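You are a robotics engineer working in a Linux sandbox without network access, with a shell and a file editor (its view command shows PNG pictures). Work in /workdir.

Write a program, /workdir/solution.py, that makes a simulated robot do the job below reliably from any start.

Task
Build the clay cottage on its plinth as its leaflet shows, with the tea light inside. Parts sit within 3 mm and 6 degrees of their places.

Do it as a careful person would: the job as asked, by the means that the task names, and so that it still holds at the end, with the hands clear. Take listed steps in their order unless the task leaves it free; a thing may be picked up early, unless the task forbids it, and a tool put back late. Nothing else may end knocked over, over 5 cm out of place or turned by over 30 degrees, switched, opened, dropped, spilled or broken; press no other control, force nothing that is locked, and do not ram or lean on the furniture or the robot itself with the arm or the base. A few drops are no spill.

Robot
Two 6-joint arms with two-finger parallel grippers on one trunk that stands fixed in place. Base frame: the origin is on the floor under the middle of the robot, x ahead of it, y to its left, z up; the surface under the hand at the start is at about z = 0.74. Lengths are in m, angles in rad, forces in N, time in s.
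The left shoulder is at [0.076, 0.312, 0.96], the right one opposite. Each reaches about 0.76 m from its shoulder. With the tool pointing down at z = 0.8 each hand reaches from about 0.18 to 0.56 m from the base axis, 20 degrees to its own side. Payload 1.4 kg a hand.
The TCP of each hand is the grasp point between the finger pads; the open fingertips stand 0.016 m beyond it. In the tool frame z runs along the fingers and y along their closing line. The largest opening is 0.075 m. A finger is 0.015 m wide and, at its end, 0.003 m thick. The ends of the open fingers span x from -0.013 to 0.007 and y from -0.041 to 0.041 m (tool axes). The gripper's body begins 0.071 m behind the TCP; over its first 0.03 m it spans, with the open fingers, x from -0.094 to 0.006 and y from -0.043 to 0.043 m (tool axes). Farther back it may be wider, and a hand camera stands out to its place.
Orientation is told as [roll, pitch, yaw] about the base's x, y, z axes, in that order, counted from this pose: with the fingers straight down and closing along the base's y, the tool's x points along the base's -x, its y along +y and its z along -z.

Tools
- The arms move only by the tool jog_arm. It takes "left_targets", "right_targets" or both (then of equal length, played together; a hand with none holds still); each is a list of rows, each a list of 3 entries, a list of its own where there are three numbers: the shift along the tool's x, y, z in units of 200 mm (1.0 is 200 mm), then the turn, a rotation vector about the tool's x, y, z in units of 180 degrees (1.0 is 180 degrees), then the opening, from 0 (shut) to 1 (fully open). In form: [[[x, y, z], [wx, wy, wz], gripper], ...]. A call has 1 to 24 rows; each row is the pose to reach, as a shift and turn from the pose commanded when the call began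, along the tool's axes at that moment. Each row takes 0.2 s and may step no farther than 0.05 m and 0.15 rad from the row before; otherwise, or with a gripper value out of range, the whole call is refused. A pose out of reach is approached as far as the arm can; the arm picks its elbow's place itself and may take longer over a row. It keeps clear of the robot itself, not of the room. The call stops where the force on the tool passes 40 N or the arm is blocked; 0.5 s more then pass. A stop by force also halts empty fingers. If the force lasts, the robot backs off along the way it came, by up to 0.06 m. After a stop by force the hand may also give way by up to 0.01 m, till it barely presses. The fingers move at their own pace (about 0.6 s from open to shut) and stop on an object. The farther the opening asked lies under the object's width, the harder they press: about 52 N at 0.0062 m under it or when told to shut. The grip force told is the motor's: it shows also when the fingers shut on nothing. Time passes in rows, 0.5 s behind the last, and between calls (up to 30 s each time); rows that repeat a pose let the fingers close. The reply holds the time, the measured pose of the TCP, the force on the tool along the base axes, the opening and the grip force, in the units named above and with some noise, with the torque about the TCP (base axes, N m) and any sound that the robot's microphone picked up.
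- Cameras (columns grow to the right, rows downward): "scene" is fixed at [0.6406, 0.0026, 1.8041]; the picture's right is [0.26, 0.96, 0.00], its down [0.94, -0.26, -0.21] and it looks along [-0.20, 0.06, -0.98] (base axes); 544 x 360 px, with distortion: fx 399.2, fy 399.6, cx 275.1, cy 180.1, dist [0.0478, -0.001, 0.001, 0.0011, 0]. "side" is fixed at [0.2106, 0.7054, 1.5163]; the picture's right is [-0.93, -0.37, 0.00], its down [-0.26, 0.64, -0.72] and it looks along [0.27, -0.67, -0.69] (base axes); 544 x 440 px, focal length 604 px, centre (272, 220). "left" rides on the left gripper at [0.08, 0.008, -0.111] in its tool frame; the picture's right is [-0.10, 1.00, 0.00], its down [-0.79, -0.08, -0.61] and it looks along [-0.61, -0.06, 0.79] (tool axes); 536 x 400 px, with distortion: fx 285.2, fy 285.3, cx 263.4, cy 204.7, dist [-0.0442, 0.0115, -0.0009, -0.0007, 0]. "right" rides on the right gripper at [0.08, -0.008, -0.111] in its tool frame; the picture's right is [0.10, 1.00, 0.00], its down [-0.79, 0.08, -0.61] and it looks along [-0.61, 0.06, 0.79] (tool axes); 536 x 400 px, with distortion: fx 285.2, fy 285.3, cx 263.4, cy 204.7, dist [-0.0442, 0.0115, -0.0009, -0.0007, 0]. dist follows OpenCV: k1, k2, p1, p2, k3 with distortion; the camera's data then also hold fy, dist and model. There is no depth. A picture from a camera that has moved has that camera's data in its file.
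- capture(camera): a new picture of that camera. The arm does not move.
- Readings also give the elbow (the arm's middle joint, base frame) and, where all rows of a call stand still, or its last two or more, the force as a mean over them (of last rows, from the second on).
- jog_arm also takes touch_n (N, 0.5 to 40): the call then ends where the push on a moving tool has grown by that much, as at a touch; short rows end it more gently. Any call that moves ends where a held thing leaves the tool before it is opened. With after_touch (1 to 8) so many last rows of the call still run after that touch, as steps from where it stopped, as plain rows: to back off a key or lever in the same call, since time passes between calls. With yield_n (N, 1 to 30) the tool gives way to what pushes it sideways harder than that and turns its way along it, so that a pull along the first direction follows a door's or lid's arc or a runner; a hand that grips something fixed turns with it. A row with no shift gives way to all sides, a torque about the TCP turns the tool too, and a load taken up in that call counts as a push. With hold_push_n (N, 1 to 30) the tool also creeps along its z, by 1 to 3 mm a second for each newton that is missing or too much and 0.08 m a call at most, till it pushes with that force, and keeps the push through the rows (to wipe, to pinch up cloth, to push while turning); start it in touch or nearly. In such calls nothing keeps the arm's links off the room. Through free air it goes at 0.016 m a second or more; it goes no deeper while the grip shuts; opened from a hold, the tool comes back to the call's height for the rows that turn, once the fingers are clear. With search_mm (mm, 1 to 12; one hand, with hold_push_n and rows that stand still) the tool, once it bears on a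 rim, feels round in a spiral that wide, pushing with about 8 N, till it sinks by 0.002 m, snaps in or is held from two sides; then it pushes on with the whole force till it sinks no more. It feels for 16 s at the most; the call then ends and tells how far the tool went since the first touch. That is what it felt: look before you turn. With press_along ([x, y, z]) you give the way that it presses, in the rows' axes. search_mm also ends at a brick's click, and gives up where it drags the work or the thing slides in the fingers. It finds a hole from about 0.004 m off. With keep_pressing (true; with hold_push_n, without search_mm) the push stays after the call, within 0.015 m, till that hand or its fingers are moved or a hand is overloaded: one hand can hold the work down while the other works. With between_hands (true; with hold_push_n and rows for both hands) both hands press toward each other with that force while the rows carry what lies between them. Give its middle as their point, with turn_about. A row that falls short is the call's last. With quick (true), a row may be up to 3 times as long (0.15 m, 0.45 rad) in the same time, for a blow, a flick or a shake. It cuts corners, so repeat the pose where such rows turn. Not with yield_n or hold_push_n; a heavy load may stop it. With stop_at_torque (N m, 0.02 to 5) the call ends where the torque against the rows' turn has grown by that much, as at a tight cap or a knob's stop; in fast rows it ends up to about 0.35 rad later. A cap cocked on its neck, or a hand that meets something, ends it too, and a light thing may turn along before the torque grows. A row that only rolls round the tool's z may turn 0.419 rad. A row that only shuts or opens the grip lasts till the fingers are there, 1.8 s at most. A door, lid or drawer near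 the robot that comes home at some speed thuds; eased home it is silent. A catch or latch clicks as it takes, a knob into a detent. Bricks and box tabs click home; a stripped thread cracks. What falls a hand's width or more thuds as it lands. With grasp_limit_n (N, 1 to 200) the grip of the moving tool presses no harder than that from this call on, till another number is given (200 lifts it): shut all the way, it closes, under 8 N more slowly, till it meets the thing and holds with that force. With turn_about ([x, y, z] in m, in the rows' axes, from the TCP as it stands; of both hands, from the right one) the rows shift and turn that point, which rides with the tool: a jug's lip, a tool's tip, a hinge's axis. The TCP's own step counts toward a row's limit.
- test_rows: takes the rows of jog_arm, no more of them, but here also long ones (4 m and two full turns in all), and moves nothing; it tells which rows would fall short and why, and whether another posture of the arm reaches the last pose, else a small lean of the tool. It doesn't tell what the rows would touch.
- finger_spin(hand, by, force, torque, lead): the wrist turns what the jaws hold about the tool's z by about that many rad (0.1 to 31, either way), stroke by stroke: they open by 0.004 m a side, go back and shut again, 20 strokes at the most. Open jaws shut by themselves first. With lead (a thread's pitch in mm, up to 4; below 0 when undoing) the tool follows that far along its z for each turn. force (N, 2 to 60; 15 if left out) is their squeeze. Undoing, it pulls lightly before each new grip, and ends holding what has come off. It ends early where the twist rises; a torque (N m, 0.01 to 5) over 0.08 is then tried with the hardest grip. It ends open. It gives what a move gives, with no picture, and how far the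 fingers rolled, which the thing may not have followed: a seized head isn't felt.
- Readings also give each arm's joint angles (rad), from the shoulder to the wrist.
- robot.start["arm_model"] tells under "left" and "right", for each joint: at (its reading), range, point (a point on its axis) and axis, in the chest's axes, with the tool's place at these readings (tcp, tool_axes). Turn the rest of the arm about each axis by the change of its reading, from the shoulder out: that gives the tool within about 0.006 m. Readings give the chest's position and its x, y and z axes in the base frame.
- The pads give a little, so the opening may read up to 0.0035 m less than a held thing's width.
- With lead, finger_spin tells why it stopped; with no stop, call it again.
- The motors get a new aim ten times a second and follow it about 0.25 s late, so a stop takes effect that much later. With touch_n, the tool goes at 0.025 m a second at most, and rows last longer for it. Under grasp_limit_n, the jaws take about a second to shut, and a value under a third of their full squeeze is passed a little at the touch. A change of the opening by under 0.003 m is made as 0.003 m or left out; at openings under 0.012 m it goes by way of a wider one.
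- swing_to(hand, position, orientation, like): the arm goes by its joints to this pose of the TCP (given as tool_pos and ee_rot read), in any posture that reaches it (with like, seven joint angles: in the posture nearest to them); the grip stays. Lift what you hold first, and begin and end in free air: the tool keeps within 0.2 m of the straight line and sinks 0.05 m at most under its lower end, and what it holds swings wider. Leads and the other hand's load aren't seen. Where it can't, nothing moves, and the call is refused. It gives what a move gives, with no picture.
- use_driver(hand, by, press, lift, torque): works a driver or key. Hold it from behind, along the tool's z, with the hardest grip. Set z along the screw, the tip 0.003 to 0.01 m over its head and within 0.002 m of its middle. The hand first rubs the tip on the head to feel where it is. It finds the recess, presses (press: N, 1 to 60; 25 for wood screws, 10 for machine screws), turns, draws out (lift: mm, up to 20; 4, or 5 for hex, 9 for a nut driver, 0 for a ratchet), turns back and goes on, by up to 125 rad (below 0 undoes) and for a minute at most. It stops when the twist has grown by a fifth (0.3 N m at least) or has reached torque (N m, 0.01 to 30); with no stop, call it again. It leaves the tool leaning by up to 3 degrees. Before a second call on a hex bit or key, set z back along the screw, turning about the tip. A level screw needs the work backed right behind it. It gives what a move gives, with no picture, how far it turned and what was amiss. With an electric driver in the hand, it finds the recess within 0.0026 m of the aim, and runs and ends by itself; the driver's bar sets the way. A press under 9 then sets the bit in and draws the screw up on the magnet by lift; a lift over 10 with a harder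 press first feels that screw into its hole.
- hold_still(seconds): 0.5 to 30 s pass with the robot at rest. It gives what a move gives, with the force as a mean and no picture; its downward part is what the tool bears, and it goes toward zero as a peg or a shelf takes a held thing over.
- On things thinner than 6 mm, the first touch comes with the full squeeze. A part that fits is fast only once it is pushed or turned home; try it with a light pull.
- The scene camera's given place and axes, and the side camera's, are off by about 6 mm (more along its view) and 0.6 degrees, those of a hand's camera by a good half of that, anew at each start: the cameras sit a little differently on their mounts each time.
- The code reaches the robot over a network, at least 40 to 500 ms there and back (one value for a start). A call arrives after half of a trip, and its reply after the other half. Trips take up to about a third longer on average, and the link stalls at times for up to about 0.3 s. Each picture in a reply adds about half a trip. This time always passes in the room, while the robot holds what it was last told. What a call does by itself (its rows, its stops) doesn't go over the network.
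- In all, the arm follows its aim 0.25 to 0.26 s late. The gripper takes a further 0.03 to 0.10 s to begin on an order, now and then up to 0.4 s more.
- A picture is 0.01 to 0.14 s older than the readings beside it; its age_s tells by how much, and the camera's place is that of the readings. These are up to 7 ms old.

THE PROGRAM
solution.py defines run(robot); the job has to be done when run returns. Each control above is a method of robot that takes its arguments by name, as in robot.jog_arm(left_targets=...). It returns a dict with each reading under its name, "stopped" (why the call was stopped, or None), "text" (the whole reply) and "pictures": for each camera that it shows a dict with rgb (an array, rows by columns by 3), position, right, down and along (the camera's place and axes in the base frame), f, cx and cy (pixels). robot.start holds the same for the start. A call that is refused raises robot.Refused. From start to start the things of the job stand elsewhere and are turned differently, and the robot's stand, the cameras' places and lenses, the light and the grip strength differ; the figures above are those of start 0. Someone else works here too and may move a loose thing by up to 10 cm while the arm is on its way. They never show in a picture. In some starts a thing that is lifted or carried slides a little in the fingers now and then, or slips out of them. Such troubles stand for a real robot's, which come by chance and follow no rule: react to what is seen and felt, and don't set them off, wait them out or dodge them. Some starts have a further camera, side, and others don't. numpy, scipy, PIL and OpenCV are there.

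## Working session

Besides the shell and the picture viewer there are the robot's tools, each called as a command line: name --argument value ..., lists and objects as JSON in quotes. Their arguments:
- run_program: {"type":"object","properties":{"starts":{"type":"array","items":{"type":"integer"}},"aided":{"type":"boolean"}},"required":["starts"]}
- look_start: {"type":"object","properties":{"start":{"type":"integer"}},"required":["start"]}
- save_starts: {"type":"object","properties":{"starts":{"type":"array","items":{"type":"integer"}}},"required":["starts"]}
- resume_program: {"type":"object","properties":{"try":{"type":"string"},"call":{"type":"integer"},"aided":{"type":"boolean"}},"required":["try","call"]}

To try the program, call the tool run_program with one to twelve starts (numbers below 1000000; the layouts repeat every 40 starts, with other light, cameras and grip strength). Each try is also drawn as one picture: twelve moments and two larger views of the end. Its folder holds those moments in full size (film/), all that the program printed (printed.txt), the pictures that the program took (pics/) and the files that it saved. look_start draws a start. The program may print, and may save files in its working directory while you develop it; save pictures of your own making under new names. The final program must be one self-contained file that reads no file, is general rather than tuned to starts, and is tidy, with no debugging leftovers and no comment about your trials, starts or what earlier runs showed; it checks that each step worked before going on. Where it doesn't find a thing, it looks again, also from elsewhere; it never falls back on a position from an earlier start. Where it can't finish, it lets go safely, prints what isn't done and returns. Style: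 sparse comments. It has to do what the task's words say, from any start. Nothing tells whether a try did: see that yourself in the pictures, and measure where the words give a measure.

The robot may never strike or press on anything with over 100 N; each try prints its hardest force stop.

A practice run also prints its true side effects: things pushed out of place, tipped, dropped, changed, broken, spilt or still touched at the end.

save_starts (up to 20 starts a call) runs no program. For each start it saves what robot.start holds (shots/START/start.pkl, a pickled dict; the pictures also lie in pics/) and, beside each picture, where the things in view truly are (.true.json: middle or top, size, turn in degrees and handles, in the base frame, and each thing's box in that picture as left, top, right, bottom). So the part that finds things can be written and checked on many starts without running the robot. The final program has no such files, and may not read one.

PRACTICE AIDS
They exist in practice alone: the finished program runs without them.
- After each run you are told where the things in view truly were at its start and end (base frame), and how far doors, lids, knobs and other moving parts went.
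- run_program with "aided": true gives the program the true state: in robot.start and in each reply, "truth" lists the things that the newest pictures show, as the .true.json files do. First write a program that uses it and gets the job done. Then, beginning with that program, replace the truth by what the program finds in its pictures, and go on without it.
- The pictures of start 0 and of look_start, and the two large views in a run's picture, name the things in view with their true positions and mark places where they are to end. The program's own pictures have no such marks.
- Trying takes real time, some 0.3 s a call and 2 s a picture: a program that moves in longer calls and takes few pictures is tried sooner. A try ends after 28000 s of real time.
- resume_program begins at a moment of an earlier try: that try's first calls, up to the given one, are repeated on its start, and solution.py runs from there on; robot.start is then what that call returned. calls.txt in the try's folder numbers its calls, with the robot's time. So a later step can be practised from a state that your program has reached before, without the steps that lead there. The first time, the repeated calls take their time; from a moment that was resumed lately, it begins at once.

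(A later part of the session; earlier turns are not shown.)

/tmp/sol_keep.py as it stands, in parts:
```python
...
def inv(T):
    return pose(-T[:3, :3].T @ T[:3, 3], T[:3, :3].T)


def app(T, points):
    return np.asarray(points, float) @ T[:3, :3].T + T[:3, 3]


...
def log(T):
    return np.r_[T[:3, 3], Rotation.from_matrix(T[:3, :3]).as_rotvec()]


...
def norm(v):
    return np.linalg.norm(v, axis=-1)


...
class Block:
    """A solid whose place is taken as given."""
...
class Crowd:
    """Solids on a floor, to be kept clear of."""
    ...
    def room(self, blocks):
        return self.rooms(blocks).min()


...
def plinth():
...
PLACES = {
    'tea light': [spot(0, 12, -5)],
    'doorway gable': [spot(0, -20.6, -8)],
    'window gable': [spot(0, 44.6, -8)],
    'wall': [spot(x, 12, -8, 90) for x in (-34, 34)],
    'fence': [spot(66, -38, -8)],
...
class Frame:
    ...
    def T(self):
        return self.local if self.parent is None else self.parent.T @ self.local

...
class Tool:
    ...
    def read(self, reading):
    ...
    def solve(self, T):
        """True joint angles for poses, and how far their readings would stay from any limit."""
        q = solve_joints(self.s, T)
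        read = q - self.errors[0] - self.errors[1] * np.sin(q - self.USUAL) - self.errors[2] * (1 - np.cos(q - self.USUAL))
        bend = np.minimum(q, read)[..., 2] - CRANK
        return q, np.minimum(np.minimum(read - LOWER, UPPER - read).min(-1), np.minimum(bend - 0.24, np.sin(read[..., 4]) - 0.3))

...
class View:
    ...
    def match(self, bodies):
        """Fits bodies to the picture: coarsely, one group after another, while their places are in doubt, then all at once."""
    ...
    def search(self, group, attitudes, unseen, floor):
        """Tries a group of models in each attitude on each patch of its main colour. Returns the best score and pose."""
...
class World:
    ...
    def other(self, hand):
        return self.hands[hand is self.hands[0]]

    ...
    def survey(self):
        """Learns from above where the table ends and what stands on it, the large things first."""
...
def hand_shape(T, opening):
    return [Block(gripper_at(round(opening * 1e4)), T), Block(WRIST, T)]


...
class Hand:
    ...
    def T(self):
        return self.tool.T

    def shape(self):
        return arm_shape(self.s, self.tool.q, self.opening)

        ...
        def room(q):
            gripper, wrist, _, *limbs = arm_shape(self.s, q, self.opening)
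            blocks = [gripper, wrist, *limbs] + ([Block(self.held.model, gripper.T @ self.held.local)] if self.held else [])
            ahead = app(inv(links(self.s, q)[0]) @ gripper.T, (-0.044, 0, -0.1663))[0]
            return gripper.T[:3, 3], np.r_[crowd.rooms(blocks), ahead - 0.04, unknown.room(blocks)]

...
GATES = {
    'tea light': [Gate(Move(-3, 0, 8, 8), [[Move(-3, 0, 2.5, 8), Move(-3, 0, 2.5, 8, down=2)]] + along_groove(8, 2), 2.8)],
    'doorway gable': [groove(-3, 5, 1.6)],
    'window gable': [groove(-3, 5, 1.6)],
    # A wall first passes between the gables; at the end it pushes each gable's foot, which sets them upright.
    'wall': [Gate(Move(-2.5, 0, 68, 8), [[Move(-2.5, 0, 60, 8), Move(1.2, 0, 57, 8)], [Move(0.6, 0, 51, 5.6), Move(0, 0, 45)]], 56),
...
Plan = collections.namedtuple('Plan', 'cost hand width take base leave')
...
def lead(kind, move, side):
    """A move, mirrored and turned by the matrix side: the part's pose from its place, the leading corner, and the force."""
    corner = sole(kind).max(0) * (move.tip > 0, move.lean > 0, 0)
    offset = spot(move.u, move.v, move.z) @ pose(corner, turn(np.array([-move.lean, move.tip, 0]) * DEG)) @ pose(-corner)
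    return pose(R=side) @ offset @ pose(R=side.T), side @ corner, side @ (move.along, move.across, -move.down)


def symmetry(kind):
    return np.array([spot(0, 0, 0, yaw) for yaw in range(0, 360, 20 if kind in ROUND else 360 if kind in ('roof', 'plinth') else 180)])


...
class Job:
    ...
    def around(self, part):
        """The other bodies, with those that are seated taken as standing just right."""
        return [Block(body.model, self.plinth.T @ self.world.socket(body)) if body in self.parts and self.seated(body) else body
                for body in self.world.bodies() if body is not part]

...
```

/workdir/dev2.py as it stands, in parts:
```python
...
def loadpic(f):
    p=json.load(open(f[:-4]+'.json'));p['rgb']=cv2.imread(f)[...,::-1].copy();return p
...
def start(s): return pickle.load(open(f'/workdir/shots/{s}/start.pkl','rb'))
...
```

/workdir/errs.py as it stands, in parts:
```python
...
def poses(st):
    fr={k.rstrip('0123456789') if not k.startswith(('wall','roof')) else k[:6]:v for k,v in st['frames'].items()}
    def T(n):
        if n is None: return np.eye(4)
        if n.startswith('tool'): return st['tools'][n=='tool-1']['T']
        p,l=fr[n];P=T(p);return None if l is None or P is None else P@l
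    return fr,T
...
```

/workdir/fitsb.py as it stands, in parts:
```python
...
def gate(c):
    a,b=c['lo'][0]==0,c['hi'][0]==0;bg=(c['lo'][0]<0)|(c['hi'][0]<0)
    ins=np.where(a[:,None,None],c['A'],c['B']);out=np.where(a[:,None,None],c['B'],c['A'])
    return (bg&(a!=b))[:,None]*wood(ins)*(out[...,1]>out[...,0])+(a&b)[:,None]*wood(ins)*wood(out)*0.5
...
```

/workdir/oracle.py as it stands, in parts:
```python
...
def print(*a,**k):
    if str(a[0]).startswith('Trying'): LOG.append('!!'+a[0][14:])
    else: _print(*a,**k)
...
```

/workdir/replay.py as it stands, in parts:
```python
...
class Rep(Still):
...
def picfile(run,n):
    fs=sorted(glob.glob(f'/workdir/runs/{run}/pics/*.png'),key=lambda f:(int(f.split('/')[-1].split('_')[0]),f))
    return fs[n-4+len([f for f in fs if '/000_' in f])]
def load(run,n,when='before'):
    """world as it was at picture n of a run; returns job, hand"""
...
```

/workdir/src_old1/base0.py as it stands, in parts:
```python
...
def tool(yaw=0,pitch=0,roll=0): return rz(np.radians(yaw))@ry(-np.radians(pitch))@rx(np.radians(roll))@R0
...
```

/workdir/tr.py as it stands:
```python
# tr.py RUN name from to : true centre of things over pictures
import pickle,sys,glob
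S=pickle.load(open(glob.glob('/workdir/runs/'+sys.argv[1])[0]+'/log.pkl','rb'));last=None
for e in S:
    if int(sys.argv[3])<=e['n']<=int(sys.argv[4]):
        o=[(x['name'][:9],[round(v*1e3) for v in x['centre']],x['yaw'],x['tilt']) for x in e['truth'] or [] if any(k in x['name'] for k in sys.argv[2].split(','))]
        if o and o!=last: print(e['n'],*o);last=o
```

resume_program --try "025_start30" --call 99 --aided true

```text
start 30: the program ran to its end; ended at 261 s after 17 calls; force stops 0; side effects: ct front is still touched; picture: runs/026_start30/film.png
truly, at the start (base frame, m): cottage plinth middle [0.469, 0.064, 0.747], turned 82.0 degrees; doorway gable middle [0.508, 0.375, 0.789], turned -79.0 degrees; window gable middle [0.527, 0.272, 0.789], turned -79.0 degrees; side wall middle [0.454, 0.364, 0.773], turned -79.0 degrees; side wall middle [0.473, 0.262, 0.773], turned -79.0 degrees; clay door middle [0.419, 0.252, 0.768], turned -79.0 degrees; clay fence middle [0.4, 0.354, 0.763], turned -79.0 degrees; roof half middle [0.296, 0.015, 0.752], turned 29.0 degrees; roof half middle [0.457, -0.23, 0.752], turned -97.0 degrees; roof ridge middle [0.322, -0.116, 0.756], turned -90.0 degrees; chimney middle [0.322, -0.163, 0.763], turned -90.0 degrees; poplar tree middle [0.322, -0.208, 0.78], turned -90.0 degrees; round tree middle [0.322, -0.253, 0.766], turned -90.0 degrees; battery tea light middle [0.308, 0.111, 0.758], turned -1.0 degrees; peg board middle [0.322, -0.183, 0.747], turned -90.0 degrees; slotted board middle [0.463, 0.313, 0.747], turned -79.0 degrees
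truly, at the end (base frame, m): cottage plinth middle [0.477, 0.061, 0.747], turned 79.0 degrees; doorway gable middle [0.506, 0.058, 0.8], turned 83.0 degrees; window gable middle [0.527, 0.272, 0.789], turned -79.0 degrees; side wall middle [0.454, 0.364, 0.773], turned -79.0 degrees; side wall middle [0.473, 0.262, 0.773], turned -79.0 degrees; clay door middle [0.419, 0.252, 0.768], turned -79.0 degrees; clay fence middle [0.4, 0.354, 0.763], turned -79.0 degrees; roof half middle [0.296, 0.015, 0.752], turned 29.0 degrees; roof half middle [0.457, -0.23, 0.752], turned -97.0 degrees; roof ridge middle [0.322, -0.116, 0.756], turned -90.0 degrees; chimney middle [0.322, -0.163, 0.763], turned -90.0 degrees; poplar tree middle [0.322, -0.208, 0.78], turned -90.0 degrees; round tree middle [0.322, -0.253, 0.766], turned -90.0 degrees; battery tea light middle [0.465, 0.064, 0.767], turned -62.0 degrees; peg board middle [0.322, -0.183, 0.747], turned -90.0 degrees; leaflet middle [0.689, -0.041, 0.873], turned -90.0 degrees
.901 -27.308 -76.705  14.785]
[('cottage plinth', [0.469, 0.064, 0.747], 0), ('doorway gable', [0.497, 0.064, 0.798], 8)]
go3 248.3 [ 0.496  1.211  0.48   1.353  1.304 -1.232] [0.5218, 0.0461, 0.8372] [-4.4, 1.7, -1.3] None ["left joints allow a turn about the tool's z of: [0.698, 0.0]"]
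   lag [ 24.604 -12.122   1.917 -41.939 -97.57   10.986]
[('cottage plinth', [0.474, 0.062, 0.747], 0), ('doorway gable', [0.517, 0.053, 0.804], 7)]
go10 251.2 [ 0.496  1.213  0.476  1.353  1.304 -1.232] [0.5222, 0.0459, 0.8376] [-4.7, 1.7, -1.6] None ["left joints allow a turn about the tool's z of: [0.698, 0.0]"]
   lag [ 25.146 -12.415   1.943 -42.9   -99.324  10.996]
[('cottage plinth', [0.474, 0.062, 0.747], 0), ('doorway gable', [0.518, 0.053, 0.804], 7)]
go10 254.2 [ 0.552  0.956  0.874  1.208  1.421 -1.19 ] [0.4912, 0.0527, 0.8622] [2.9, -0.8, 1.3] None ["left joints allow a turn about the tool's z of: [0.873, -3.316]"]
   lag [ 5.156 -1.966  2.975 -6.703 -6.478 -4.187]
[('cottage plinth', [0.474, 0.062, 0.747], 0), ('doorway gable', [0.492, 0.064, 0.828], 1)]
go5 256.1 [ 0.552  0.958  0.962  1.129  1.421 -1.19 ] [0.4881, 0.0551, 0.8392] [-2.1, 0.8, -0.4] None ["left joints allow a turn about the tool's z of: [0.873, -3.316]"]
   lag [ 1.884  0.049 -0.189 -0.954  2.9   -4.174]
go1 257.0 [ 0.546  0.986  0.897  1.176  1.405 -1.192] [0.4902, 0.0536, 0.8421] [-5.4, 1.1, -0.9] None ["left joints allow a turn about the tool's z of: [0.698, -1.571]"]
   lag [ 2.045 -1.737  3.519  3.222 -9.663 -0.483]
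go1 257.9 [ 0.532  1.021  0.836  1.22   1.381 -1.203] [0.4929, 0.0558, 0.8406] [2.1, -1.3, 0.0] None ["left joints allow a turn about the tool's z of: [0.698, -0.698]"]
   lag [  2.495  -0.458   2.774   4.248 -13.028   2.038]
go1 258.8 [ 0.52   1.077  0.737  1.293  1.358 -1.211] [0.4944, 0.0568, 0.8386] [-3.1, 1.9, -0.8] None ["left joints allow a turn about the tool's z of: [0.698, -0.349]"]
   lag [ 1.851  0.475  1.531 11.737 -6.115  5.942]
go1 259.7 [ 0.51   1.112  0.668  1.339  1.332 -1.225] [0.4965, 0.0568, 0.8389] [-3.0, 1.4, -1.8] None ["left joints allow a turn about the tool's z of: [0.698, -0.175]"]
   lag [  1.536  -0.4     2.679   6.522 -14.782   2.542]
go1 260.7 [ 0.497  1.19   0.494  1.367  1.304 -1.23 ] [0.5178, 0.0475, 0.8445] [-10.0, 4.6, 1.9] None ["left joints allow a turn about the tool's z of: [0.698, 0.0]"]
   lag [ 20.797 -10.689   8.778 -38.431 -90.904  11.879]
[('cottage plinth', [0.477, 0.061, 0.747], 0), ('doorway gable', [0.504, 0.059, 0.799], 8)]
```

```bash
cd /workdir && cp /tmp/sol_keep.py solution.py; cat > t.py <<'E'
import pickle,glob,re,numpy as np
np.set_printoptions(precision=2,suppress=True,linewidth=200)
rows=[]
for d in sorted(glob.glob('runs/02[1-5]*')+glob.glob('runs/01[789]*')):
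    try: S={e['n']:e for e in pickle.load(open(d+'/log.pkl','rb'))}
    except Exception: continue
    for l in open(d+'/log.txt'):
        m=re.search(r'#(\d+) ([LR]).*lag\[([^\]]*)\]',l)
        if m and int(m[1]) in S:
            t=S[int(m[1])]['before']['tools'][m[2]=='R'];lag=np.array(m[3].split(),float)
            rows.append((d[5:],int(m[1]),m[2],t['reading'],t['q'],lag))
print(len(rows))
for r in rows:
    if np.linalg.norm(r[5][:2])>8: print('LAG',*r)
print()
for r in sorted(rows,key=lambda r:-r[3][3])[:45]: print(*r)
E
python3 t.py | cut -c1-160 | tail -90
```

```text
4689
LAG 025_start30 43 L [ 0.49  1.19  0.51  1.37  1.3  -1.23] [ 0.49  1.2   0.52  1.42  1.32 -1.22] [16.8 -6.9  3.8]
LAG 025_start31 247 R [ 1.09  1.35  0.35  1.4   1.51 -1.4 ] [ 1.09  1.35  0.37  1.48  1.54 -1.36] [13.7 30.4  8.8]
LAG 025_start31 251 R [ 1.09  1.38  0.33  1.38  1.49 -1.38] [ 1.08  1.38  0.34  1.46  1.52 -1.35] [15.1 33.1  5.2]
LAG 025_start31 255 R [ 1.09  1.37  0.32  1.39  1.49 -1.38] [ 1.08  1.38  0.33  1.48  1.52 -1.34] [13.  30.5 -3. ]

022_start28 35 R [0.77 0.95 0.71 1.5  1.73 1.49] [0.78 0.95 0.71 1.48 1.7  1.48] [ 0.3 -0.1 -5.4]
022_start5 345 R [ 1.01  0.99  0.62  1.5   1.61 -1.28] [ 0.96  0.99  0.64  1.51  1.57 -1.26] [ 2.7  0.6 -0.9]
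022_start5 170 L [ 1.11  0.85  0.89  1.49  1.55 -1.87] [ 1.14  0.85  0.9   1.41  1.55 -1.84] [-0.   0.1 -5.2]
025_start34 48 L [0.69 1.04 0.53 1.49 1.59 0.41] [0.69 1.05 0.53 1.47 1.64 0.46] [ 1.6 -0.5 -1.7]
022_start5 46 L [ 0.19  1.21  0.46  1.48  1.04 -1.4 ] [ 0.21  1.19  0.48  1.41  1.05 -1.37] [-4.  -1.2 -6.5]
022_start7 206 R [0.46 0.84 0.95 1.48 1.41 0.72] [0.42 0.85 0.94 1.52 1.43 0.69] [0.4 0.1 1.6]
023_start13 201 R [0.5  1.08 0.52 1.48 1.62 0.92] [0.52 1.08 0.52 1.49 1.61 0.84] [ 0.9 -0.3  1. ]
023_start19 108 L [0.16 0.79 1.   1.48 2.07 1.71] [0.18 0.79 1.   1.43 2.09 1.71] [ 0.   1.8 -3. ]
022_start5 98 L [ 0.59  1.01  1.03  1.47  1.12 -1.95] [ 0.62  1.    1.05  1.4   1.13 -1.92] [ 0.2 -1.6  1.9]
023_start68 50 L [0.73 0.91 0.77 1.47 1.7  1.74] [0.71 0.91 0.77 1.5  1.71 1.77] [-1.1 -1.5  0.8]
022_start28 73 R [ 0.87  0.98  0.63  1.47  1.49 -1.04] [ 0.88  0.99  0.64  1.46  1.47 -1.04] [ 1.3 -1.2 -0.2]
022_start28 71 R [ 0.88  0.99  0.63  1.47  1.5  -1.03] [ 0.88  0.99  0.63  1.46  1.48 -1.04] [ 1.3 -1.2 -0.2]
022_start5 66 L [ 0.07  1.11  0.59  1.47  1.3  -1.53] [ 0.09  1.09  0.62  1.4   1.3  -1.5 ] [ 1.8 -2.4  4.3]
023_start22 69 L [-0.04  0.87  0.86  1.47  1.81  1.42] [-0.    0.87  0.85  1.4   1.82  1.44] [-1.5  1.2 -1.8]
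022_start5 90 L [ 0.57  0.61  1.31  1.47  1.09 -1.99] [ 0.59  0.6   1.32  1.4   1.1  -1.96] [ 2.1 -0.  -1.6]
022_start7 23 L [0.82 0.84 0.9  1.47 1.69 1.59] [0.86 0.82 0.92 1.41 1.71 1.63] [ 0.9 -1.   2.4]
023_start68 74 R [ 0.36  1.07  0.9   1.47  0.56 -1.89] [ 0.37  1.08  0.9   1.44  0.54 -1.9 ] [0.9 0.1 2.1]
022_start7 64 L [0.03 0.86 0.87 1.46 1.69 1.46] [0.07 0.86 0.88 1.41 1.71 1.5 ] [ 1.1 -1.8 -4.1]
022_start5 112 L [0.79 0.94 0.74 1.45 2.08 1.4 ] [0.82 0.93 0.76 1.38 2.08 1.43] [ 0.5 -1.5  1.4]
025_start29 135 L [0.03 0.9  0.76 1.45 2.11 1.52] [0.03 0.91 0.76 1.47 2.09 1.6 ] [ 1.   1.  -1.1]
022_start5 110 L [0.79 0.93 0.75 1.45 2.08 1.4 ] [0.81 0.92 0.77 1.38 2.08 1.42] [ 0.5 -1.5  1.4]
022_start5 67 L [ 0.07  1.09  0.64  1.45  1.31 -1.53] [ 0.09  1.08  0.67  1.38  1.31 -1.51] [-0.6 -0.8 -3.8]
022_start7 59 L [0.02 1.08 0.65 1.45 1.67 1.47] [0.07 1.08 0.66 1.4  1.69 1.5 ] [ 2.7 -0.2  2.2]
022_start3 21 L [ 0.68  0.92  0.72  1.45  1.44 -1.48] [ 0.65  0.93  0.7   1.47  1.44 -1.45] [ 0.6  0.6 -2.8]
023_start13 138 L [0.56 0.96 0.68 1.45 1.58 1.81] [0.55 0.97 0.68 1.5  1.59 1.79] [ 0.3  0.8 -1. ]
025_start30 144 L [0.31 0.94 0.7  1.45 1.67 1.7 ] [0.3  0.96 0.69 1.5  1.68 1.72] [ 4.2 -0.2 -0.4]
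022_start9 233 L [0.55 0.91 0.8  1.44 1.59 0.31] [0.54 0.91 0.81 1.39 1.59 0.33] [ 0.8 -1.9 -3.8]
022_start5 166 L [ 1.11  1.05  0.73  1.44  1.55 -1.87] [ 1.13  1.04  0.74  1.37  1.56 -1.84] [ 0.8 -0.3  2.4]
023_start15 67 L [ 0.01  1.12  0.58  1.44  1.16 -1.54] [ 0.04  1.11  0.59  1.41  1.17 -1.49] [-1.7 -1.1  2. ]
023_start18 80 L [ 0.3   1.12  0.55  1.44  1.34 -1.51] [ 0.28  1.13  0.55  1.45  1.3  -1.53] [2.  1.4 1.2]
025_start35 45 L [0.1  1.2  0.5  1.44 1.46 1.62] [0.1  1.21 0.5  1.43 1.44 1.63] [2.5 1.7 6. ]
022_start7 44 L [ 0.24  0.89  0.83  1.44  1.15 -1.45] [ 0.28  0.89  0.84  1.39  1.18 -1.41] [ 0.4 -1.5 -4. ]
022_start9 231 L [0.54 0.91 0.8  1.44 1.58 0.31] [0.54 0.9  0.81 1.39 1.59 0.32] [ 0.7 -1.9 -3.8]
022_start9 297 R [ 0.38  0.76  1.04  1.44  1.3  -1.75] [ 0.37  0.76  1.05  1.39  1.31 -1.73] [ 0.5  0.  -4.5]
022_start5 92 L [ 0.57  0.77  1.19  1.44  1.09 -1.99] [ 0.59  0.76  1.2   1.37  1.1  -1.95] [-0.6  1.3  1.2]
025_start35 65 L [-0.    1.1   0.59  1.44  1.85  1.5 ] [-0.01  1.11  0.58  1.43  1.82  1.51] [0.8 1.5 2.8]
023_start43 273 R [0.38 1.04 0.78 1.44 1.41 1.49] [0.43 1.04 0.78 1.36 1.43 1.45] [ 0.1  0.3 -1.9]
025_start29 90 L [ 0.03  1.13  0.55  1.44  1.56 -1.62] [ 0.02  1.13  0.55  1.46  1.55 -1.55] [1.9 0.3 1.6]
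023_start13 140 L [0.56 0.95 0.7  1.44 1.58 1.81] [0.54 0.97 0.7  1.49 1.59 1.78] [ 0.5  0.8 -0.9]
022_start9 336 R [ 0.23  0.8   0.97  1.44  1.41 -1.54] [ 0.23  0.8   0.98  1.39  1.42 -1.53] [ 0.4 -0.1 -4.2]
023_start15 66 L [ 0.01  1.11  0.59  1.44  1.16 -1.53] [ 0.04  1.11  0.6   1.4   1.17 -1.49] [-2.5 -0.3  1.1]
023_start20 247 R [ 0.93  0.92  0.76  1.44  1.57 -1.14] [ 0.93  0.92  0.78  1.45  1.57 -1.09] [1.2 1.3 1.9]
024_start20 174 L [ 0.78  1.04  0.52  1.44  1.54 -0.37] [ 0.76  1.03  0.55  1.45  1.52 -0.36] [ 1.5 -1.8  0.8]
022_start9 50 L [0.16 0.85 0.9  1.43 1.83 1.42] [0.15 0.85 0.9  1.38 1.83 1.43] [ 1.5 -0.8 -3.8]
025_start27 62 L [ 0.17  1.08  0.66  1.43  1.5  -1.48] [ 0.16  1.08  0.66  1.41  1.44 -1.49] [-0.2  0.4  2.4]
```

```bash
cd /workdir && diff runs/025_start30/solution.py /tmp/sol_keep.py; cat > t.py <<'E'
import pickle,glob,re,numpy as np
np.set_printoptions(precision=2,suppress=True,linewidth=200)
rows=[]
for d in sorted(glob.glob('runs/02[3-5]*')):
    try: S={e['n']:e for e in pickle.load(open(d+'/log.pkl','rb'))}
    except Exception: continue
    what=''
    for l in open(d+'/log.txt'):
        w=re.match(r' *\d+ (GRASP|PLACE|INSERT) (\w+)',l)
        if w: what=w[1]+' '+w[2]
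        m=re.search(r'#(\d+) ([LR]).*lag\[([^\]]*)\]',l)
        if m and int(m[1]) in S:
            t=S[int(m[1])]['before']['tools'][m[2]=='R'];lag=np.array(m[3].split(),float)
            rows.append((d[5:],int(m[1]),what,m[2],t['reading'],lag))
for r in sorted(rows,key=lambda r:r[4][2])[:40]: print(*r)
b=np.array([r[4][2]-0.24 for r in rows]);j4=np.array([r[4][3] for r in rows]);ins=np.array(['INSERT' in r[2] for r in rows])
print(np.percentile(b,[1,2,5,10,25,50]),np.percentile(b[ins],[1,2,5,10,25,50]))
m=1.536-j4+0.5*(b-0.6).clip(max=0);print(np.percentile(m,[1,2,5,10,25,50]),np.percentile(m[ins],[1,2,5,10,25,50]))
E
python3 t.py; awk '/GRASP chimney/{f=1} f' runs/025_start31/log.txt | cut -c1-250 | head -50
```

```text
025_start31 255 INSERT round R [ 1.09  1.37  0.32  1.39  1.49 -1.38] [13.  30.5 -3. ]
025_start31 251 INSERT round R [ 1.09  1.38  0.33  1.38  1.49 -1.38] [15.1 33.1  5.2]
025_start31 247 INSERT round R [ 1.09  1.35  0.35  1.4   1.51 -1.4 ] [13.7 30.4  8.8]
025_start35 45 GRASP window L [0.1  1.2  0.5  1.44 1.46 1.62] [2.5 1.7 6. ]
025_start30 43 INSERT doorway L [ 0.49  1.19  0.51  1.37  1.3  -1.23] [16.8 -6.9  3.8]
024_start20 174 GRASP window L [ 0.78  1.04  0.52  1.44  1.54 -0.37] [ 1.5 -1.8  0.8]
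023_start13 201 INSERT roof R [0.5  1.08 0.52 1.48 1.62 0.92] [ 0.9 -0.3  1. ]
025_start34 48 PLACE doorway L [0.69 1.04 0.53 1.49 1.59 0.41] [ 1.6 -0.5 -1.7]
023_start19 42 GRASP window L [ 0.1   1.16  0.55  1.41  0.89 -1.46] [-0.   2.8  3.7]
025_start27 180 GRASP roof R [0.22 1.23 0.55 1.35 1.54 1.69] [ 2.  -0.8  3.8]
023_start18 80 GRASP window L [ 0.3   1.12  0.55  1.44  1.34 -1.51] [2.  1.4 1.2]
023_start21 183 GRASP roof R [0.11 1.14 0.55 1.29 2.08 1.19] [-0.9 -0.8  3.8]
023_start68 61 GRASP window R [ 0.45  1.3   0.55  0.45  0.86 -0.54] [ 1.7 -2.5  2.7]
025_start29 90 GRASP doorway L [ 0.03  1.13  0.55  1.44  1.56 -1.62] [1.9 0.3 1.6]
023_start19 43 GRASP window L [ 0.1   1.15  0.56  1.39  0.89 -1.45] [0.7 3.  4.2]
025_start31 170 GRASP roof R [0.29 1.15 0.56 0.8  1.95 0.59] [0.  1.7 5.6]
023_start15 27 GRASP tea R [ 0.4   1.09  0.56  0.64  1.6  -0.03] [-0.4  0.  -4.2]
025_start24 22 GRASP tea L [ 0.52  1.11  0.56  1.2   1.46 -0.49] [-0.7  1.7  3.6]
025_start29 34 GRASP plinth R [0.58 1.12 0.57 1.06 1.72 0.41] [ 0.7 -0.7  3.3]
023_start18 215 GRASP roof R [0.16 1.14 0.57 0.92 1.73 0.23] [-0.7  0.1  4.1]
023_start20 46 PLACE window L [ 0.78  1.01  0.57  1.4   1.55 -0.37] [ 0.3 -1.4  1.6]
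023_start20 164 GRASP roof R [ 0.1   1.11  0.57  1.31  1.32 -1.13] [ 1.6 -2.   2.7]
023_start15 67 GRASP doorway L [ 0.01  1.12  0.58  1.44  1.16 -1.54] [-1.7 -1.1  2. ]
023_start16 323 INSERT chimney R [0.74 0.99 0.58 1.26 1.6  0.12] [ 1.4  0.4 -0.8]
023_start16 324 GRASP poplar L [1.05 1.13 0.58 0.86 1.56 0.04] [ 1.5 -1.8  6. ]
023_start13 120 PLACE wall L [ 0.64  1.08  0.58  1.25  1.07 -1.23] [0.4 1.6 2.3]
023_start18 81 GRASP window L [ 0.31  1.12  0.58  1.43  1.34 -1.51] [1.  1.8 2.7]
023_start68 103 PLACE wall L [0.87 1.02 0.58 1.41 2.05 1.31] [-1.4 -0.7 -1.8]
025_start31 235 INSERT chimney R [0.86 0.97 0.58 1.23 1.58 0.12] [-0.   1.   1.8]
023_start68 82 GRASP doorway L [0.29 1.14 0.58 1.37 1.96 1.49] [-2.  -2.1  0.1]
025_start30 276 GRASP round L [ 1.09  1.03  0.58  0.84  1.27 -0.41] [ 0.4  2.  -5.8]
023_start15 66 GRASP doorway L [ 0.01  1.11  0.59  1.44  1.16 -1.53] [-2.5 -0.3  1.1]
023_start68 62 GRASP window R [ 0.45  1.33  0.59  0.4   0.85 -0.52] [ 1.9 -1.5  5. ]
025_start32 230 GRASP chimney L [ 0.97  1.02  0.59  1.04  1.23 -0.58] [ 0.7 -0.5  4.5]
025_start35 65 GRASP doorway L [-0.    1.1   0.59  1.44  1.85  1.5 ] [0.8 1.5 2.8]
025_start35 190 GRASP roof R [0.38 1.26 0.59 0.63 1.63 0.15] [0.4 1.  4.3]
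024_start16 120 INSERT ridge L [0.99 1.1  0.59 1.29 1.81 1.18] [ 1.9 -2.5  3.7]
023_start68 63 GRASP window R [ 0.46  1.36  0.59  0.35  0.85 -0.53] [-0.5 -1.8  2.4]
025_start27 213 INSERT roof R [ 1.06  1.14  0.59  0.9   1.04 -0.78] [ 0.7 -0.4 -3. ]
023_start15 84 GRASP window L [ 0.13  1.13  0.6   1.29  0.91 -1.37] [-0.   1.2  4.1]
[0.36 0.41 0.49 0.57 0.74 1.09] [0.38 0.45 0.54 0.64 0.82 1.12]
[0.05 0.12 0.2  0.29 0.42 0.6 ] [0.1  0.15 0.28 0.34 0.49 0.69]
1131 GRASP chimney right cost 0.5 pitch 15 [ 314. -160.  747.] take [ 2. -0. 32.]
1136   #217 R to[-22.1 1.3 -80.4 -0.1 -0.4 0.1] lag[0.3 1.4 0.9] PL:174/0.99/1.00 PB:179/0.94/1.00 chi:125/0.99/0.97
1138   #218 R to[-10.5 0.9 -43.7 0.2 -0.0 0.1] lag[0.2 0.9 3. ] PL:110/0.98/1.00 PB:161/0.99/1.00 chi:112/0.99/0.96
1140   #219 R to[-5.7 0.9 -21.1 0.0 0.1 -0.2] lag[0.9 0.4 2.5] PL:76/0.99/1.00 PB:122/1.00/1.00 chi:92/0.96/0.98
1141   #220 R to[-1.3 0.5 -0.1 0.0 -0.1 -0.1] lag[1.4 1.6 3.1] PL:27/1.00/1.00 PB:114/1.00/1.00 chi:44/0.96/1.00
1144   SHUT chi [0.2 0.7 0.2] [-1.   0.7  0.1]
1144   gripped 17.8 of 18.5
1147   #221 R  lag[-1.4  0.1 -2.2] PL:172/0.97/1.00 chi:91/0.90/0.97
1147 PLACE chimney in hand [0.7 -0.1 -1.0 -0.1 0.7 0.0] pitch 15
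1155   #222 L at[0.3 -0.8 39.6 0.2 0.0 -0.2]  PL:157/0.81/0.99 chi:29/0.81/0.90
1155   #223 R at[-0.3 -1.8 40.8 -0.1 0.3 -0.3] lag[0.1 1.2 3.1] PL:169/0.99/1.00 chi:91/0.74/0.81
1159   #224 L at[3.7 -0.3 16.7 0.1 -1.1 -0.2]  PL:158/0.79/0.99 chi:31/0.59/0.93
1159   #225 R at[2.9 -1.2 17.3 0.1 -0.9 -0.1] lag[-1.6 -0.3 -5.4] PL:202/0.99/1.00 chi:91/0.75/0.81
1159 INSERT chimney 11
1162   #226 L at[0.3 -0.9 10.4 -0.1 -0.1 -0.1]  PL:155/0.80/0.99 chi:29/0.72/0.91
1162   #227 R at[-0.1 -1.3 10.3 -0.1 0.1 -0.1] lag[-1.8  1.4 -2.6] PL:189/0.99/1.00 chi:92/0.77/0.81
1166   #228 L at[-1.6 0.4 9.5 -0.2 0.1 -0.2]  PL:155/0.81/0.99 chi:31/0.92/0.94
1166   #229 R at[-2.0 0.4 9.7 -0.4 0.4 -0.3] lag[-0.1  0.8  2.3] PL:182/0.98/1.00 chi:92/0.76/0.81
1166   FEEL chi 180/1 (0.5 1.4 10.6 t-0.2 l0.1) (1.6 0.5 7.4 t-0.4 l-0.1) seen (2.5 -0.3 9.9 t-0.6 l-0.2) pl 0.1
1170   #230 L at[-0.1 0.5 10.5 -0.2 -0.2 -0.0]  PL:158/0.79/0.99 chi:33/0.89/1.00
1170   #231 R at[-0.1 0.8 10.0 -0.3 -0.1 -0.1] lag[0.8 0.2 1.9] PL:192/0.99/1.00 chi:92/0.76/0.81
1177   #232 L at[0.5 0.9 -0.2 -0.2 -0.3 -0.1]  PL:155/0.81/0.99 rid:168/0.46/1.00 chi:24/1.00/0.81
1177   #233 R at[-0.1 0.1 0.7 -0.3 0.1 -0.1] lag[0.  0.4 2. ] PL:191/0.99/1.00 chi:85/0.76/0.82
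1177   FEEL chi 180/1 (0.5 -0.7 10.3 t-0.0 l-0.0) (0.3 -0.7 3.1 t0.1 l0.0) (0.2 -0.4 -0.9 t0.0 l-0.1) seen (0.6 0.0 1.0 t-0.3 l0.0) pl 0.0
1177 IN chi 11 2
1182   OPEN chi [-0.8  0.4  2.8] [-0.3 -0.3 -0.9]
1184   #234 L at[-0.1 0.2 -0.4 -0.4 -0.4 -0.1]  PL:158/0.82/0.99 rid:178/0.48/1.00 chi:134/0.89/0.85
1184   #235 R at[-0.6 0.1 -0.2 -0.3 -0.3 -0.1] lag[-0.   1.   1.8] PL:150/0.99/1.00 rid:182/0.45/1.00 chi:102/0.95/0.92
1184 DONE chimney [-0.6 0.1 -0.2 -0.3 -0.3 -0.1] True
1219   #236 L   PL:491/0.88/1.00 PB:304/0.96/1.00 rnd:45/0.89/1.00
1219 GRASP round tree right cost 0.5 pitch 0 [ 297. -248.  745.] take [ 0.  0. 33.]
1230   #237 R to[0.8 -1.0 -81.6 -0.3 0.6 -0.1] lag[-0.7  0.7 -0.9] PB:83/1.00/1.00 rnd:96/1.00/1.00
1232   #238 R to[1.0 -0.9 -44.8 0.1 0.3 -0.1] lag[1.3 1.2 2.2] PB:77/1.00/1.00 rnd:95/0.98/1.00
1234   #239 R to[1.0 0.5 -22.2 0.1 0.3 -0.1] lag[1.9 1.  2.5] PB:71/1.00/1.00 rnd:96/0.88/1.00
1235   #240 R to[0.9 -0.6 -0.0 0.2 0.0 -0.1] lag[1.5 1.4 1.9] PB:67/0.97/1.00 rnd:91/0.91/1.00
1238   SHUT rnd [-0.2  1.1  0.1] [ 0. -0. -0.]
1238   gripped 31.1 of 32.0
1241   #241 R  lag[-1.6  1.1 -1.5] rnd:46/0.94/0.97 MOVED rnd[1.4 0.1 -0.8 0.0 0.2 0.0]
1241 PLACE round tree in hand [2.5 0.1 -0.9 0.0 0.1 0.0] pitch 0
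1252   #242 L   PL:491/0.91/0.99 rnd:39/0.91/0.97
1252   #243 R  lag[0.3 0.7 1.6] PL:147/0.99/0.99 rnd:46/1.00/1.00
1258   #244 L at[-0.1 1.2 23.4 0.1 -0.4 -0.0]  PL:481/0.88/1.00 rnd:38/0.91/0.91
1258   #245 R at[0.7 1.5 22.5 0.2 -0.1 0.0] lag[0.  1.3 3.7] PL:73/0.91/0.99 rnd:46/0.93/1.00
1258 INSERT round tree 12
1261   #246 L at[9.1 -39.8 18.8 3.8 -1.6 0.3]  PL:463/0.84/0.99 rnd:34/0.02/0.41
1261   #247 R at[6.4 -36.2 8.1 4.7 -1.4 1.0] lag[13.7 30.4  8.8] PL:34/0.96/0.94 r1:124/0.55/0.91 rnd:24/0.92/1.00
1271   #248 L at[1.1 -12.4 11.4 -2.8 -0.6 1.3]  PL:458/0.86/1.00 rnd:37/0.62/0.88 MOVED PL[-1.3 -1.3 -0.2 -0.0 0.0 -1.1]
1271   #249 R at[1.3 -12.6 11.1 -2.7 0.1 0.9] lag[-0.2  1.1  2.4] PL:46/0.94/0.98 fen:124/0.37/0.97 rnd:35/0.86/1.00
1271   FEEL rnd 0/-1 (6.5 36.2 7.9 t-1.4 l4.7) (3.4 27.6 3.3 t-0.9 l7.0) (1.7 14.9 7.8 t-0.5 l-2.8) seen (1.3 12.6 11.2 t0.1 l-2.7) pl 2.0
1278   #250 L at[9.6 -43.7 10.2 2.7 -1.9 0.4]  PL:453/0.83/0.99 rnd:19/0.90/1.00
```

```bash
cd /workdir && cat runs/026_start30/printed.txt | head -5 | cut -c1-250; cat > t.py <<'E'
exec(open('/workdir/replay.py').read())
np.set_printoptions(precision=3,suppress=True,linewidth=200)
for run,ns in ('025_start30',(38,40,42,44)),('025_start31',(242,244,246,248,250)):
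  for n in ns:
    j,h,e=load(run,n,'after');print(n,h.side,h.tool.reading,'other',j.world.other(h).tool.reading,'gap %.3f'%Crowd(h.shape(),0).room(j.world.other(h).shape()))
E
python3 t.py; awk '/GRASP round/{f=1} f' runs/025_start31/log.txt | grep -E "TEXT|FEEL|TROUBLE|IN |DONE" | cut -c1-250; python3 tr.py 025_start31 "round" 244 262
```

```text
start 244.7 [ 0.555  0.953  0.962  1.131  1.424 -1.183] [0.487, 0.0536, 0.8414] [1.1, -0.6, 0.2] None []
[('cottage plinth', [0.469, 0.064, 0.747], 0), ('doorway gable', [0.489, 0.062, 0.809], 1)]
go5 246.7 [ 0.497  1.185  0.499  1.384  1.307 -1.227] [0.5137, 0.0503, 0.8454] [-4.9, 1.9, 1.9] None ["left joints allow a turn about the tool's z of: [0.698, 0.0]"]
   lag [ 16.807  -7.988   9.901 -27.308 -76.705  14.785]
[('cottage plinth', [0.469, 0.064, 0.747], 0), ('doorway gable', [0.497, 0.064, 0.798], 8)]
38 right [0.269 0.084 1.996 0.572 1.339 0.349] other [ 0.557  0.967  0.658  1.422  1.426 -1.182] gap 0.040
40 right [0.269 0.084 1.996 0.572 1.339 0.349] other [ 0.555  0.953  0.962  1.131  1.424 -1.183] gap 0.040
42 right [0.269 0.083 1.996 0.572 1.339 0.349] other [ 0.494  1.194  0.513  1.372  1.3   -1.234] gap 0.040
44 right [0.346 0.204 1.969 0.737 1.28  0.774] other [ 0.503  1.283  0.407  1.354  1.321 -1.237] gap 0.040
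242 left [-0.631  0.217  1.853  1.323  0.905 -1.525] other [ 1.103  0.866  0.85   1.339  1.536 -1.377] gap 0.040
244 left [-0.631  0.217  1.853  1.323  0.905 -1.525] other [ 1.11   0.922  1.178  0.955  1.55  -1.374] gap 0.040
246 left [-0.631  0.217  1.853  1.323  0.905 -1.525] other [ 1.089  1.346  0.354  1.403  1.508 -1.398] gap 0.034
248 left [-0.631  0.218  1.853  1.323  0.905 -1.525] other [ 1.112  0.956  1.168  0.881  1.557 -1.368] gap 0.040
250 left [-0.631  0.218  1.853  1.323  0.905 -1.525] other [ 1.086  1.379  0.326  1.379  1.492 -1.384] gap 0.034
1271   FEEL rnd 0/-1 (6.5 36.2 7.9 t-1.4 l4.7) (3.4 27.6 3.3 t-0.9 l7.0) (1.7 14.9 7.8 t-0.5 l-2.8) seen (1.3 12.6 11.2 t0.1 l-2.7) pl 2.0
1288   FEEL rnd 0/-1 (8.9 39.9 9.5 t-1.3 l2.0) (3.4 22.1 -16.5 t-0.9 l7.0) (1.9 11.9 6.2 t-0.4 l-1.9) seen (2.4 10.8 8.8 t-1.3 l-0.6) pl 2.7
1294   FEEL rnd 0/-1 seen (5.7 11.4 1.6 t-1.7 l4.3) pl 14.0
1294 TROUBLE in insert a pose is out of the right arm's reach
1351   FEEL rnd 0/1 (1.2 1.9 10.5 t-0.6 l13.3) (2.6 1.0 3.2 t-0.4 l14.0) (0.9 -0.1 -0.4 t-0.4 l0.2) (1.7 0.0 -1.1 t-0.4 l-0.1) seen (0.1 -0.2 0.4 t0.5 l-0.2) pl 0.1
1351 IN rnd 12 1
1357 DONE round tree [-0.0 0.1 0.1 -0.2 -0.0 0.2] True
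1430   FEEL pop 40/-1 (-1.7 0.1 9.4 t0.1 l12.9) (0.8 1.3 2.4 t-0.3 l13.7) (0.2 -0.2 0.1 t0.1 l-0.1) (0.3 -0.2 -0.8 t-0.1 l0.2) seen (0.4 -0.5 2.3 t-0.2 l0.2) pl 0.2
1430 IN pop 12 1
1439 DONE poplar [-0.0 -0.0 -0.0 0.0 -0.0 0.2] True
244 ('round tre', [317, 95, 791], 141.0, 1)
246 ('round tre', [333, 121, 776], 141.0, 7)
247 ('round tre', [338, 129, 776], 141.0, 5)
248 ('round tre', [326, 109, 779], 140.0, 1)
250 ('round tre', [340, 135, 778], 140.0, 4)
252 ('round tre', [325, 109, 777], 141.0, 2)
254 ('round tre', [332, 123, 768], 139.0, 8)
255 ('round tre', [337, 130, 769], 139.0, 6)
256 ('round tre', [335, 136, 896], 140.0, 9)
258 ('round tre', [335, 135, 896], 148.0, 6)
260 ('round tre', [336, 135, 791], 149.0, 2)
262 ('round tre', [333, 128, 779], 148.0, 12)
```

```bash
cd /workdir && awk '$1>=292 && $1<=425' runs/025_start30/log.txt | cut -c1-300 | head -40; cat > t.py <<'E'
exec(open('/workdir/replay.py').read())
np.set_printoptions(precision=3,suppress=True,linewidth=200)
for n in range(44,54):
    j,h,e=load('025_start30',n,'after');print(n,j.hands[0].tool.reading)
E
python3 t.py; grep -B8 -A3 "meet the robot" runs/025_start31/log.txt | cut -c1-300
```

```text
 292 TEXT None ['left hand out of reach, approached as far as the arm can: row 1 (row 1: joint 3, 4 at its end (1 is at the shoulder); short by 0.005 m and 0.0 rad)', "left joints allow a turn about the tool's z of: [0.0, 0.0]", 'stops so far: 1, the hardest at 40 N']
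 292 TROUBLE in place the left arm was stopped on its way
 300 LOCATE plinth True
 310   #46 R   PL:900/0.86/1.00 MOVED gD[11.0 1.1 -11.6 0.2 -2.1 1.4]
 310   found plinth [468.  61. 753.] 81
 310 REST doorway gable
 310 RELAY doorway gable
 333   #47 R at[-8.5 -29.6 11.9 -1.5 6.5 -1.0]  PL:806/0.90/1.00 gD:273/0.79/0.97 MOVED gD[-1.9 -0.0 4.9 -0.8 0.5 -0.7]
 333 PLACE doorway gable in hand [-1.9 -0.0 4.9 -0.8 0.5 -0.7] pitch 7
 337 TEXT None ['left hand out of reach, approached as far as the arm can: row 6 (row 6: joint 3, 4 at its end (1 is at the shoulder); short by 0.003 m and 0.017 rad)', "left joints allow a turn about the tool's z of: [0.0, 0.0]", 'stops so far: 1, the hardest at 40 N']
 337 TROUBLE in place the left arm was stopped on its way
 346 LOCATE plinth True
 355   #48 R   PL:944/0.86/1.00 gD:231/0.21/0.96
 355   found plinth [468.  60. 752.] 81
 355   #49 R   PL:949/0.84/1.00 gD:232/0.21/0.97
 355 PLACE doorway gable in hand [0.0 -0.0 0.0 -0.0 -0.0 0.0] pitch 7
 368 TEXT stopped in row 24 (left hand): the arm was blocked; the commanded pose is now the measured one ["left joints allow a turn about the tool's z of: [0.349, -0.524]", 'stops so far: 2, the hardest at 40 N', 'stopped in row 24 (left hand): the arm was blocked; the commanded pose is now the meas
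 368 TROUBLE in place the left arm was stopped
 375 LOCATE plinth True
 385   #50 R   PL:839/0.94/1.00 MOVED gD[-1.6 4.6 -7.3 3.3 -0.8 0.1]
 385   found plinth [468.  60. 753.] 81
 385 REST doorway gable
 385 RELAY doorway gable
 412   #51 R at[22.0 2.7 95.8 3.3 -3.4 -25.2]  PL:636/0.95/1.00 gD:231/0.80/0.96 MOVED gD[1.7 0.5 -0.2 0.0 -0.2 0.8]
 412 PLACE doorway gable in hand [1.7 0.5 -0.2 0.0 -0.2 0.8] pitch 7
 422   #52 R   PL:630/0.96/1.00 gD:140/0.96/0.96
 422   #53 L  lag[2.2 0.9 1.9] PL:712/0.92/1.00 gD:166/0.91/0.97 MOVED gD[2.0 -0.6 0.2 0.2 -0.3 -0.0]
 422   #54 R   PL:634/0.96/1.00 gD:151/0.98/0.99
 422   #55 L  lag[2.3 0.9 1.9] PL:717/0.91/1.00 gD:163/0.96/0.98
44 [ 0.503  1.283  0.407  1.354  1.321 -1.237]
45 [ 0.503  1.283  0.407  1.354  1.321 -1.237]
46 [ 0.504  1.379  0.182  1.473  1.325 -1.243]
47 [ 0.504  1.379  0.182  1.473  1.325 -1.243]
48 [ 0.532  1.276  0.037  1.518  1.342 -1.131]
49 [ 0.532  1.276  0.037  1.518  1.342 -1.131]
50 [0.494 0.92  0.74  1.356 1.635 1.45 ]
51 [0.494 0.92  0.74  1.356 1.635 1.45 ]
52 [ 0.654  0.377  1.627  1.023  1.438 -1.18 ]
53 [ 0.652  0.377  1.627  1.021  1.438 -1.182]
 246   gripped 59.2 of 59.2
 247   DRAG 0/2.1/z-0.0
 249   OPEN PL [ 1.6 -0.6  0.6] [-0.9 -0.3  1.6]
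 252 LOCATE plinth True
 255   #25 R   PL:890/0.90/1.00 MOVED PL[1.4 -0.6 -0.0 0.0 -0.0 0.3]
 255   found plinth [392.  91. 754.] 160
 276   #26 L   PL:868/0.97/1.00 tea:147/0.97/1.00 r2:139/0.30/0.36
 276 GRASP tea light right cost 2.6 pitch -38 [ 201. -110.  740.] take [ 3.  5. 21.]
 291 TEXT None ["right hand out of reach, approached as far as the arm can: row 17 (row 17: the arm would meet the robot's body; short by 0.004 m and 0.017 rad)", "right joints allow a turn about the tool's z of: [2.269, -0.524]"]
 291 TROUBLE in grasp the right arm was stopped on its way
 304 LOCATE plinth True
 311   #27 R   PL:914/0.90/1.00 gD:106/0.51/0.89
```

```bash
cd /workdir && cat > t.py <<'E'
exec(open('/workdir/replay.py').read())
np.set_printoptions(precision=3,suppress=True,linewidth=200)
run='025_start30'
r=Rep(0);r.pic=loadpic(picfile(run,4));r.start['pictures']['scene']=loadpic(f'/workdir/runs/{run}/pics/000_scene.png');print(picfile(run,4))
j0,h,e=load(run,5,'before');j=Job(r);
for a,b in zip(j.hands,j0.hands): a.tool.read(b.tool.reading)
j.world.survey();cl=j.world.clutter;print([(app(b.T,b.model.middle)*1e3).round() for b in cl],[b.T[:3,3] for b in j.world.leaflets])
lf=j.world.leaflets
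j,h,e=load(run,41,'after');w=j.world;p=w['doorway gable'];h.width=0.008;w.clutter=cl;w.leaflets=lf
leave=min((PLACES[p.kind][0]@S for S in symmetry(p.kind)),key=lambda L:norm(log(inv(w.plinth.T@L)@p.T)))
plan=Plan(0,h,0.008,inv(p.local),w.plinth,leave);gate=GATES[p.kind][0];L=w.plinth.T@leave
crowd = Crowd([body for body in j.around(p) if body is not plan.base], 0)
for a,b in itertools.product((1,-1),(1,-1)):
    side=np.diag([a,b,1]);poses = np.array([L @ lead(p.kind, move, side)[0] for move in [gate.hover] + [stage[-1] for stage in gate.stages[:3]]])
    tools=poses@plan.take
    print(a,b,crowd.room([block for T in tools for block in hand_shape(T, plan.width)]),crowd.room([Block(p.model, T) for T in poses]),h.tool.solve(tools)[1], b * (inv(plan.leave) @ PLACES['tea light'][0])[1, 3] > 0)
E
python3 t.py
```

```text
/workdir/runs/025_start30/pics/005_scene.png
[array([ 443., -414.,  758.]), array([ 406., -567.,  758.]), array([ 609., -463.,  778.]), array([473., 403., 758.]), array([ 291., -462.,  778.]), array([858., 413., 778.])] [array([ 0.595, -0.039,  0.74 ])]
1 1 0.02515962071792762 0.0069347137067730415 [0.685 0.685 0.525 0.53 ] True
1 -1 0.03147321337668505 0.007487067753473801 [0.049 0.009 0.525 0.53 ] False
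-1 1 0.02615030835786477 0.006942159807170653 [0.647 0.674 0.386 0.38 ] True
-1 -1 0.030917133348116126 0.007463462009000183 [-0.147 -0.147  0.386  0.38 ] False
```

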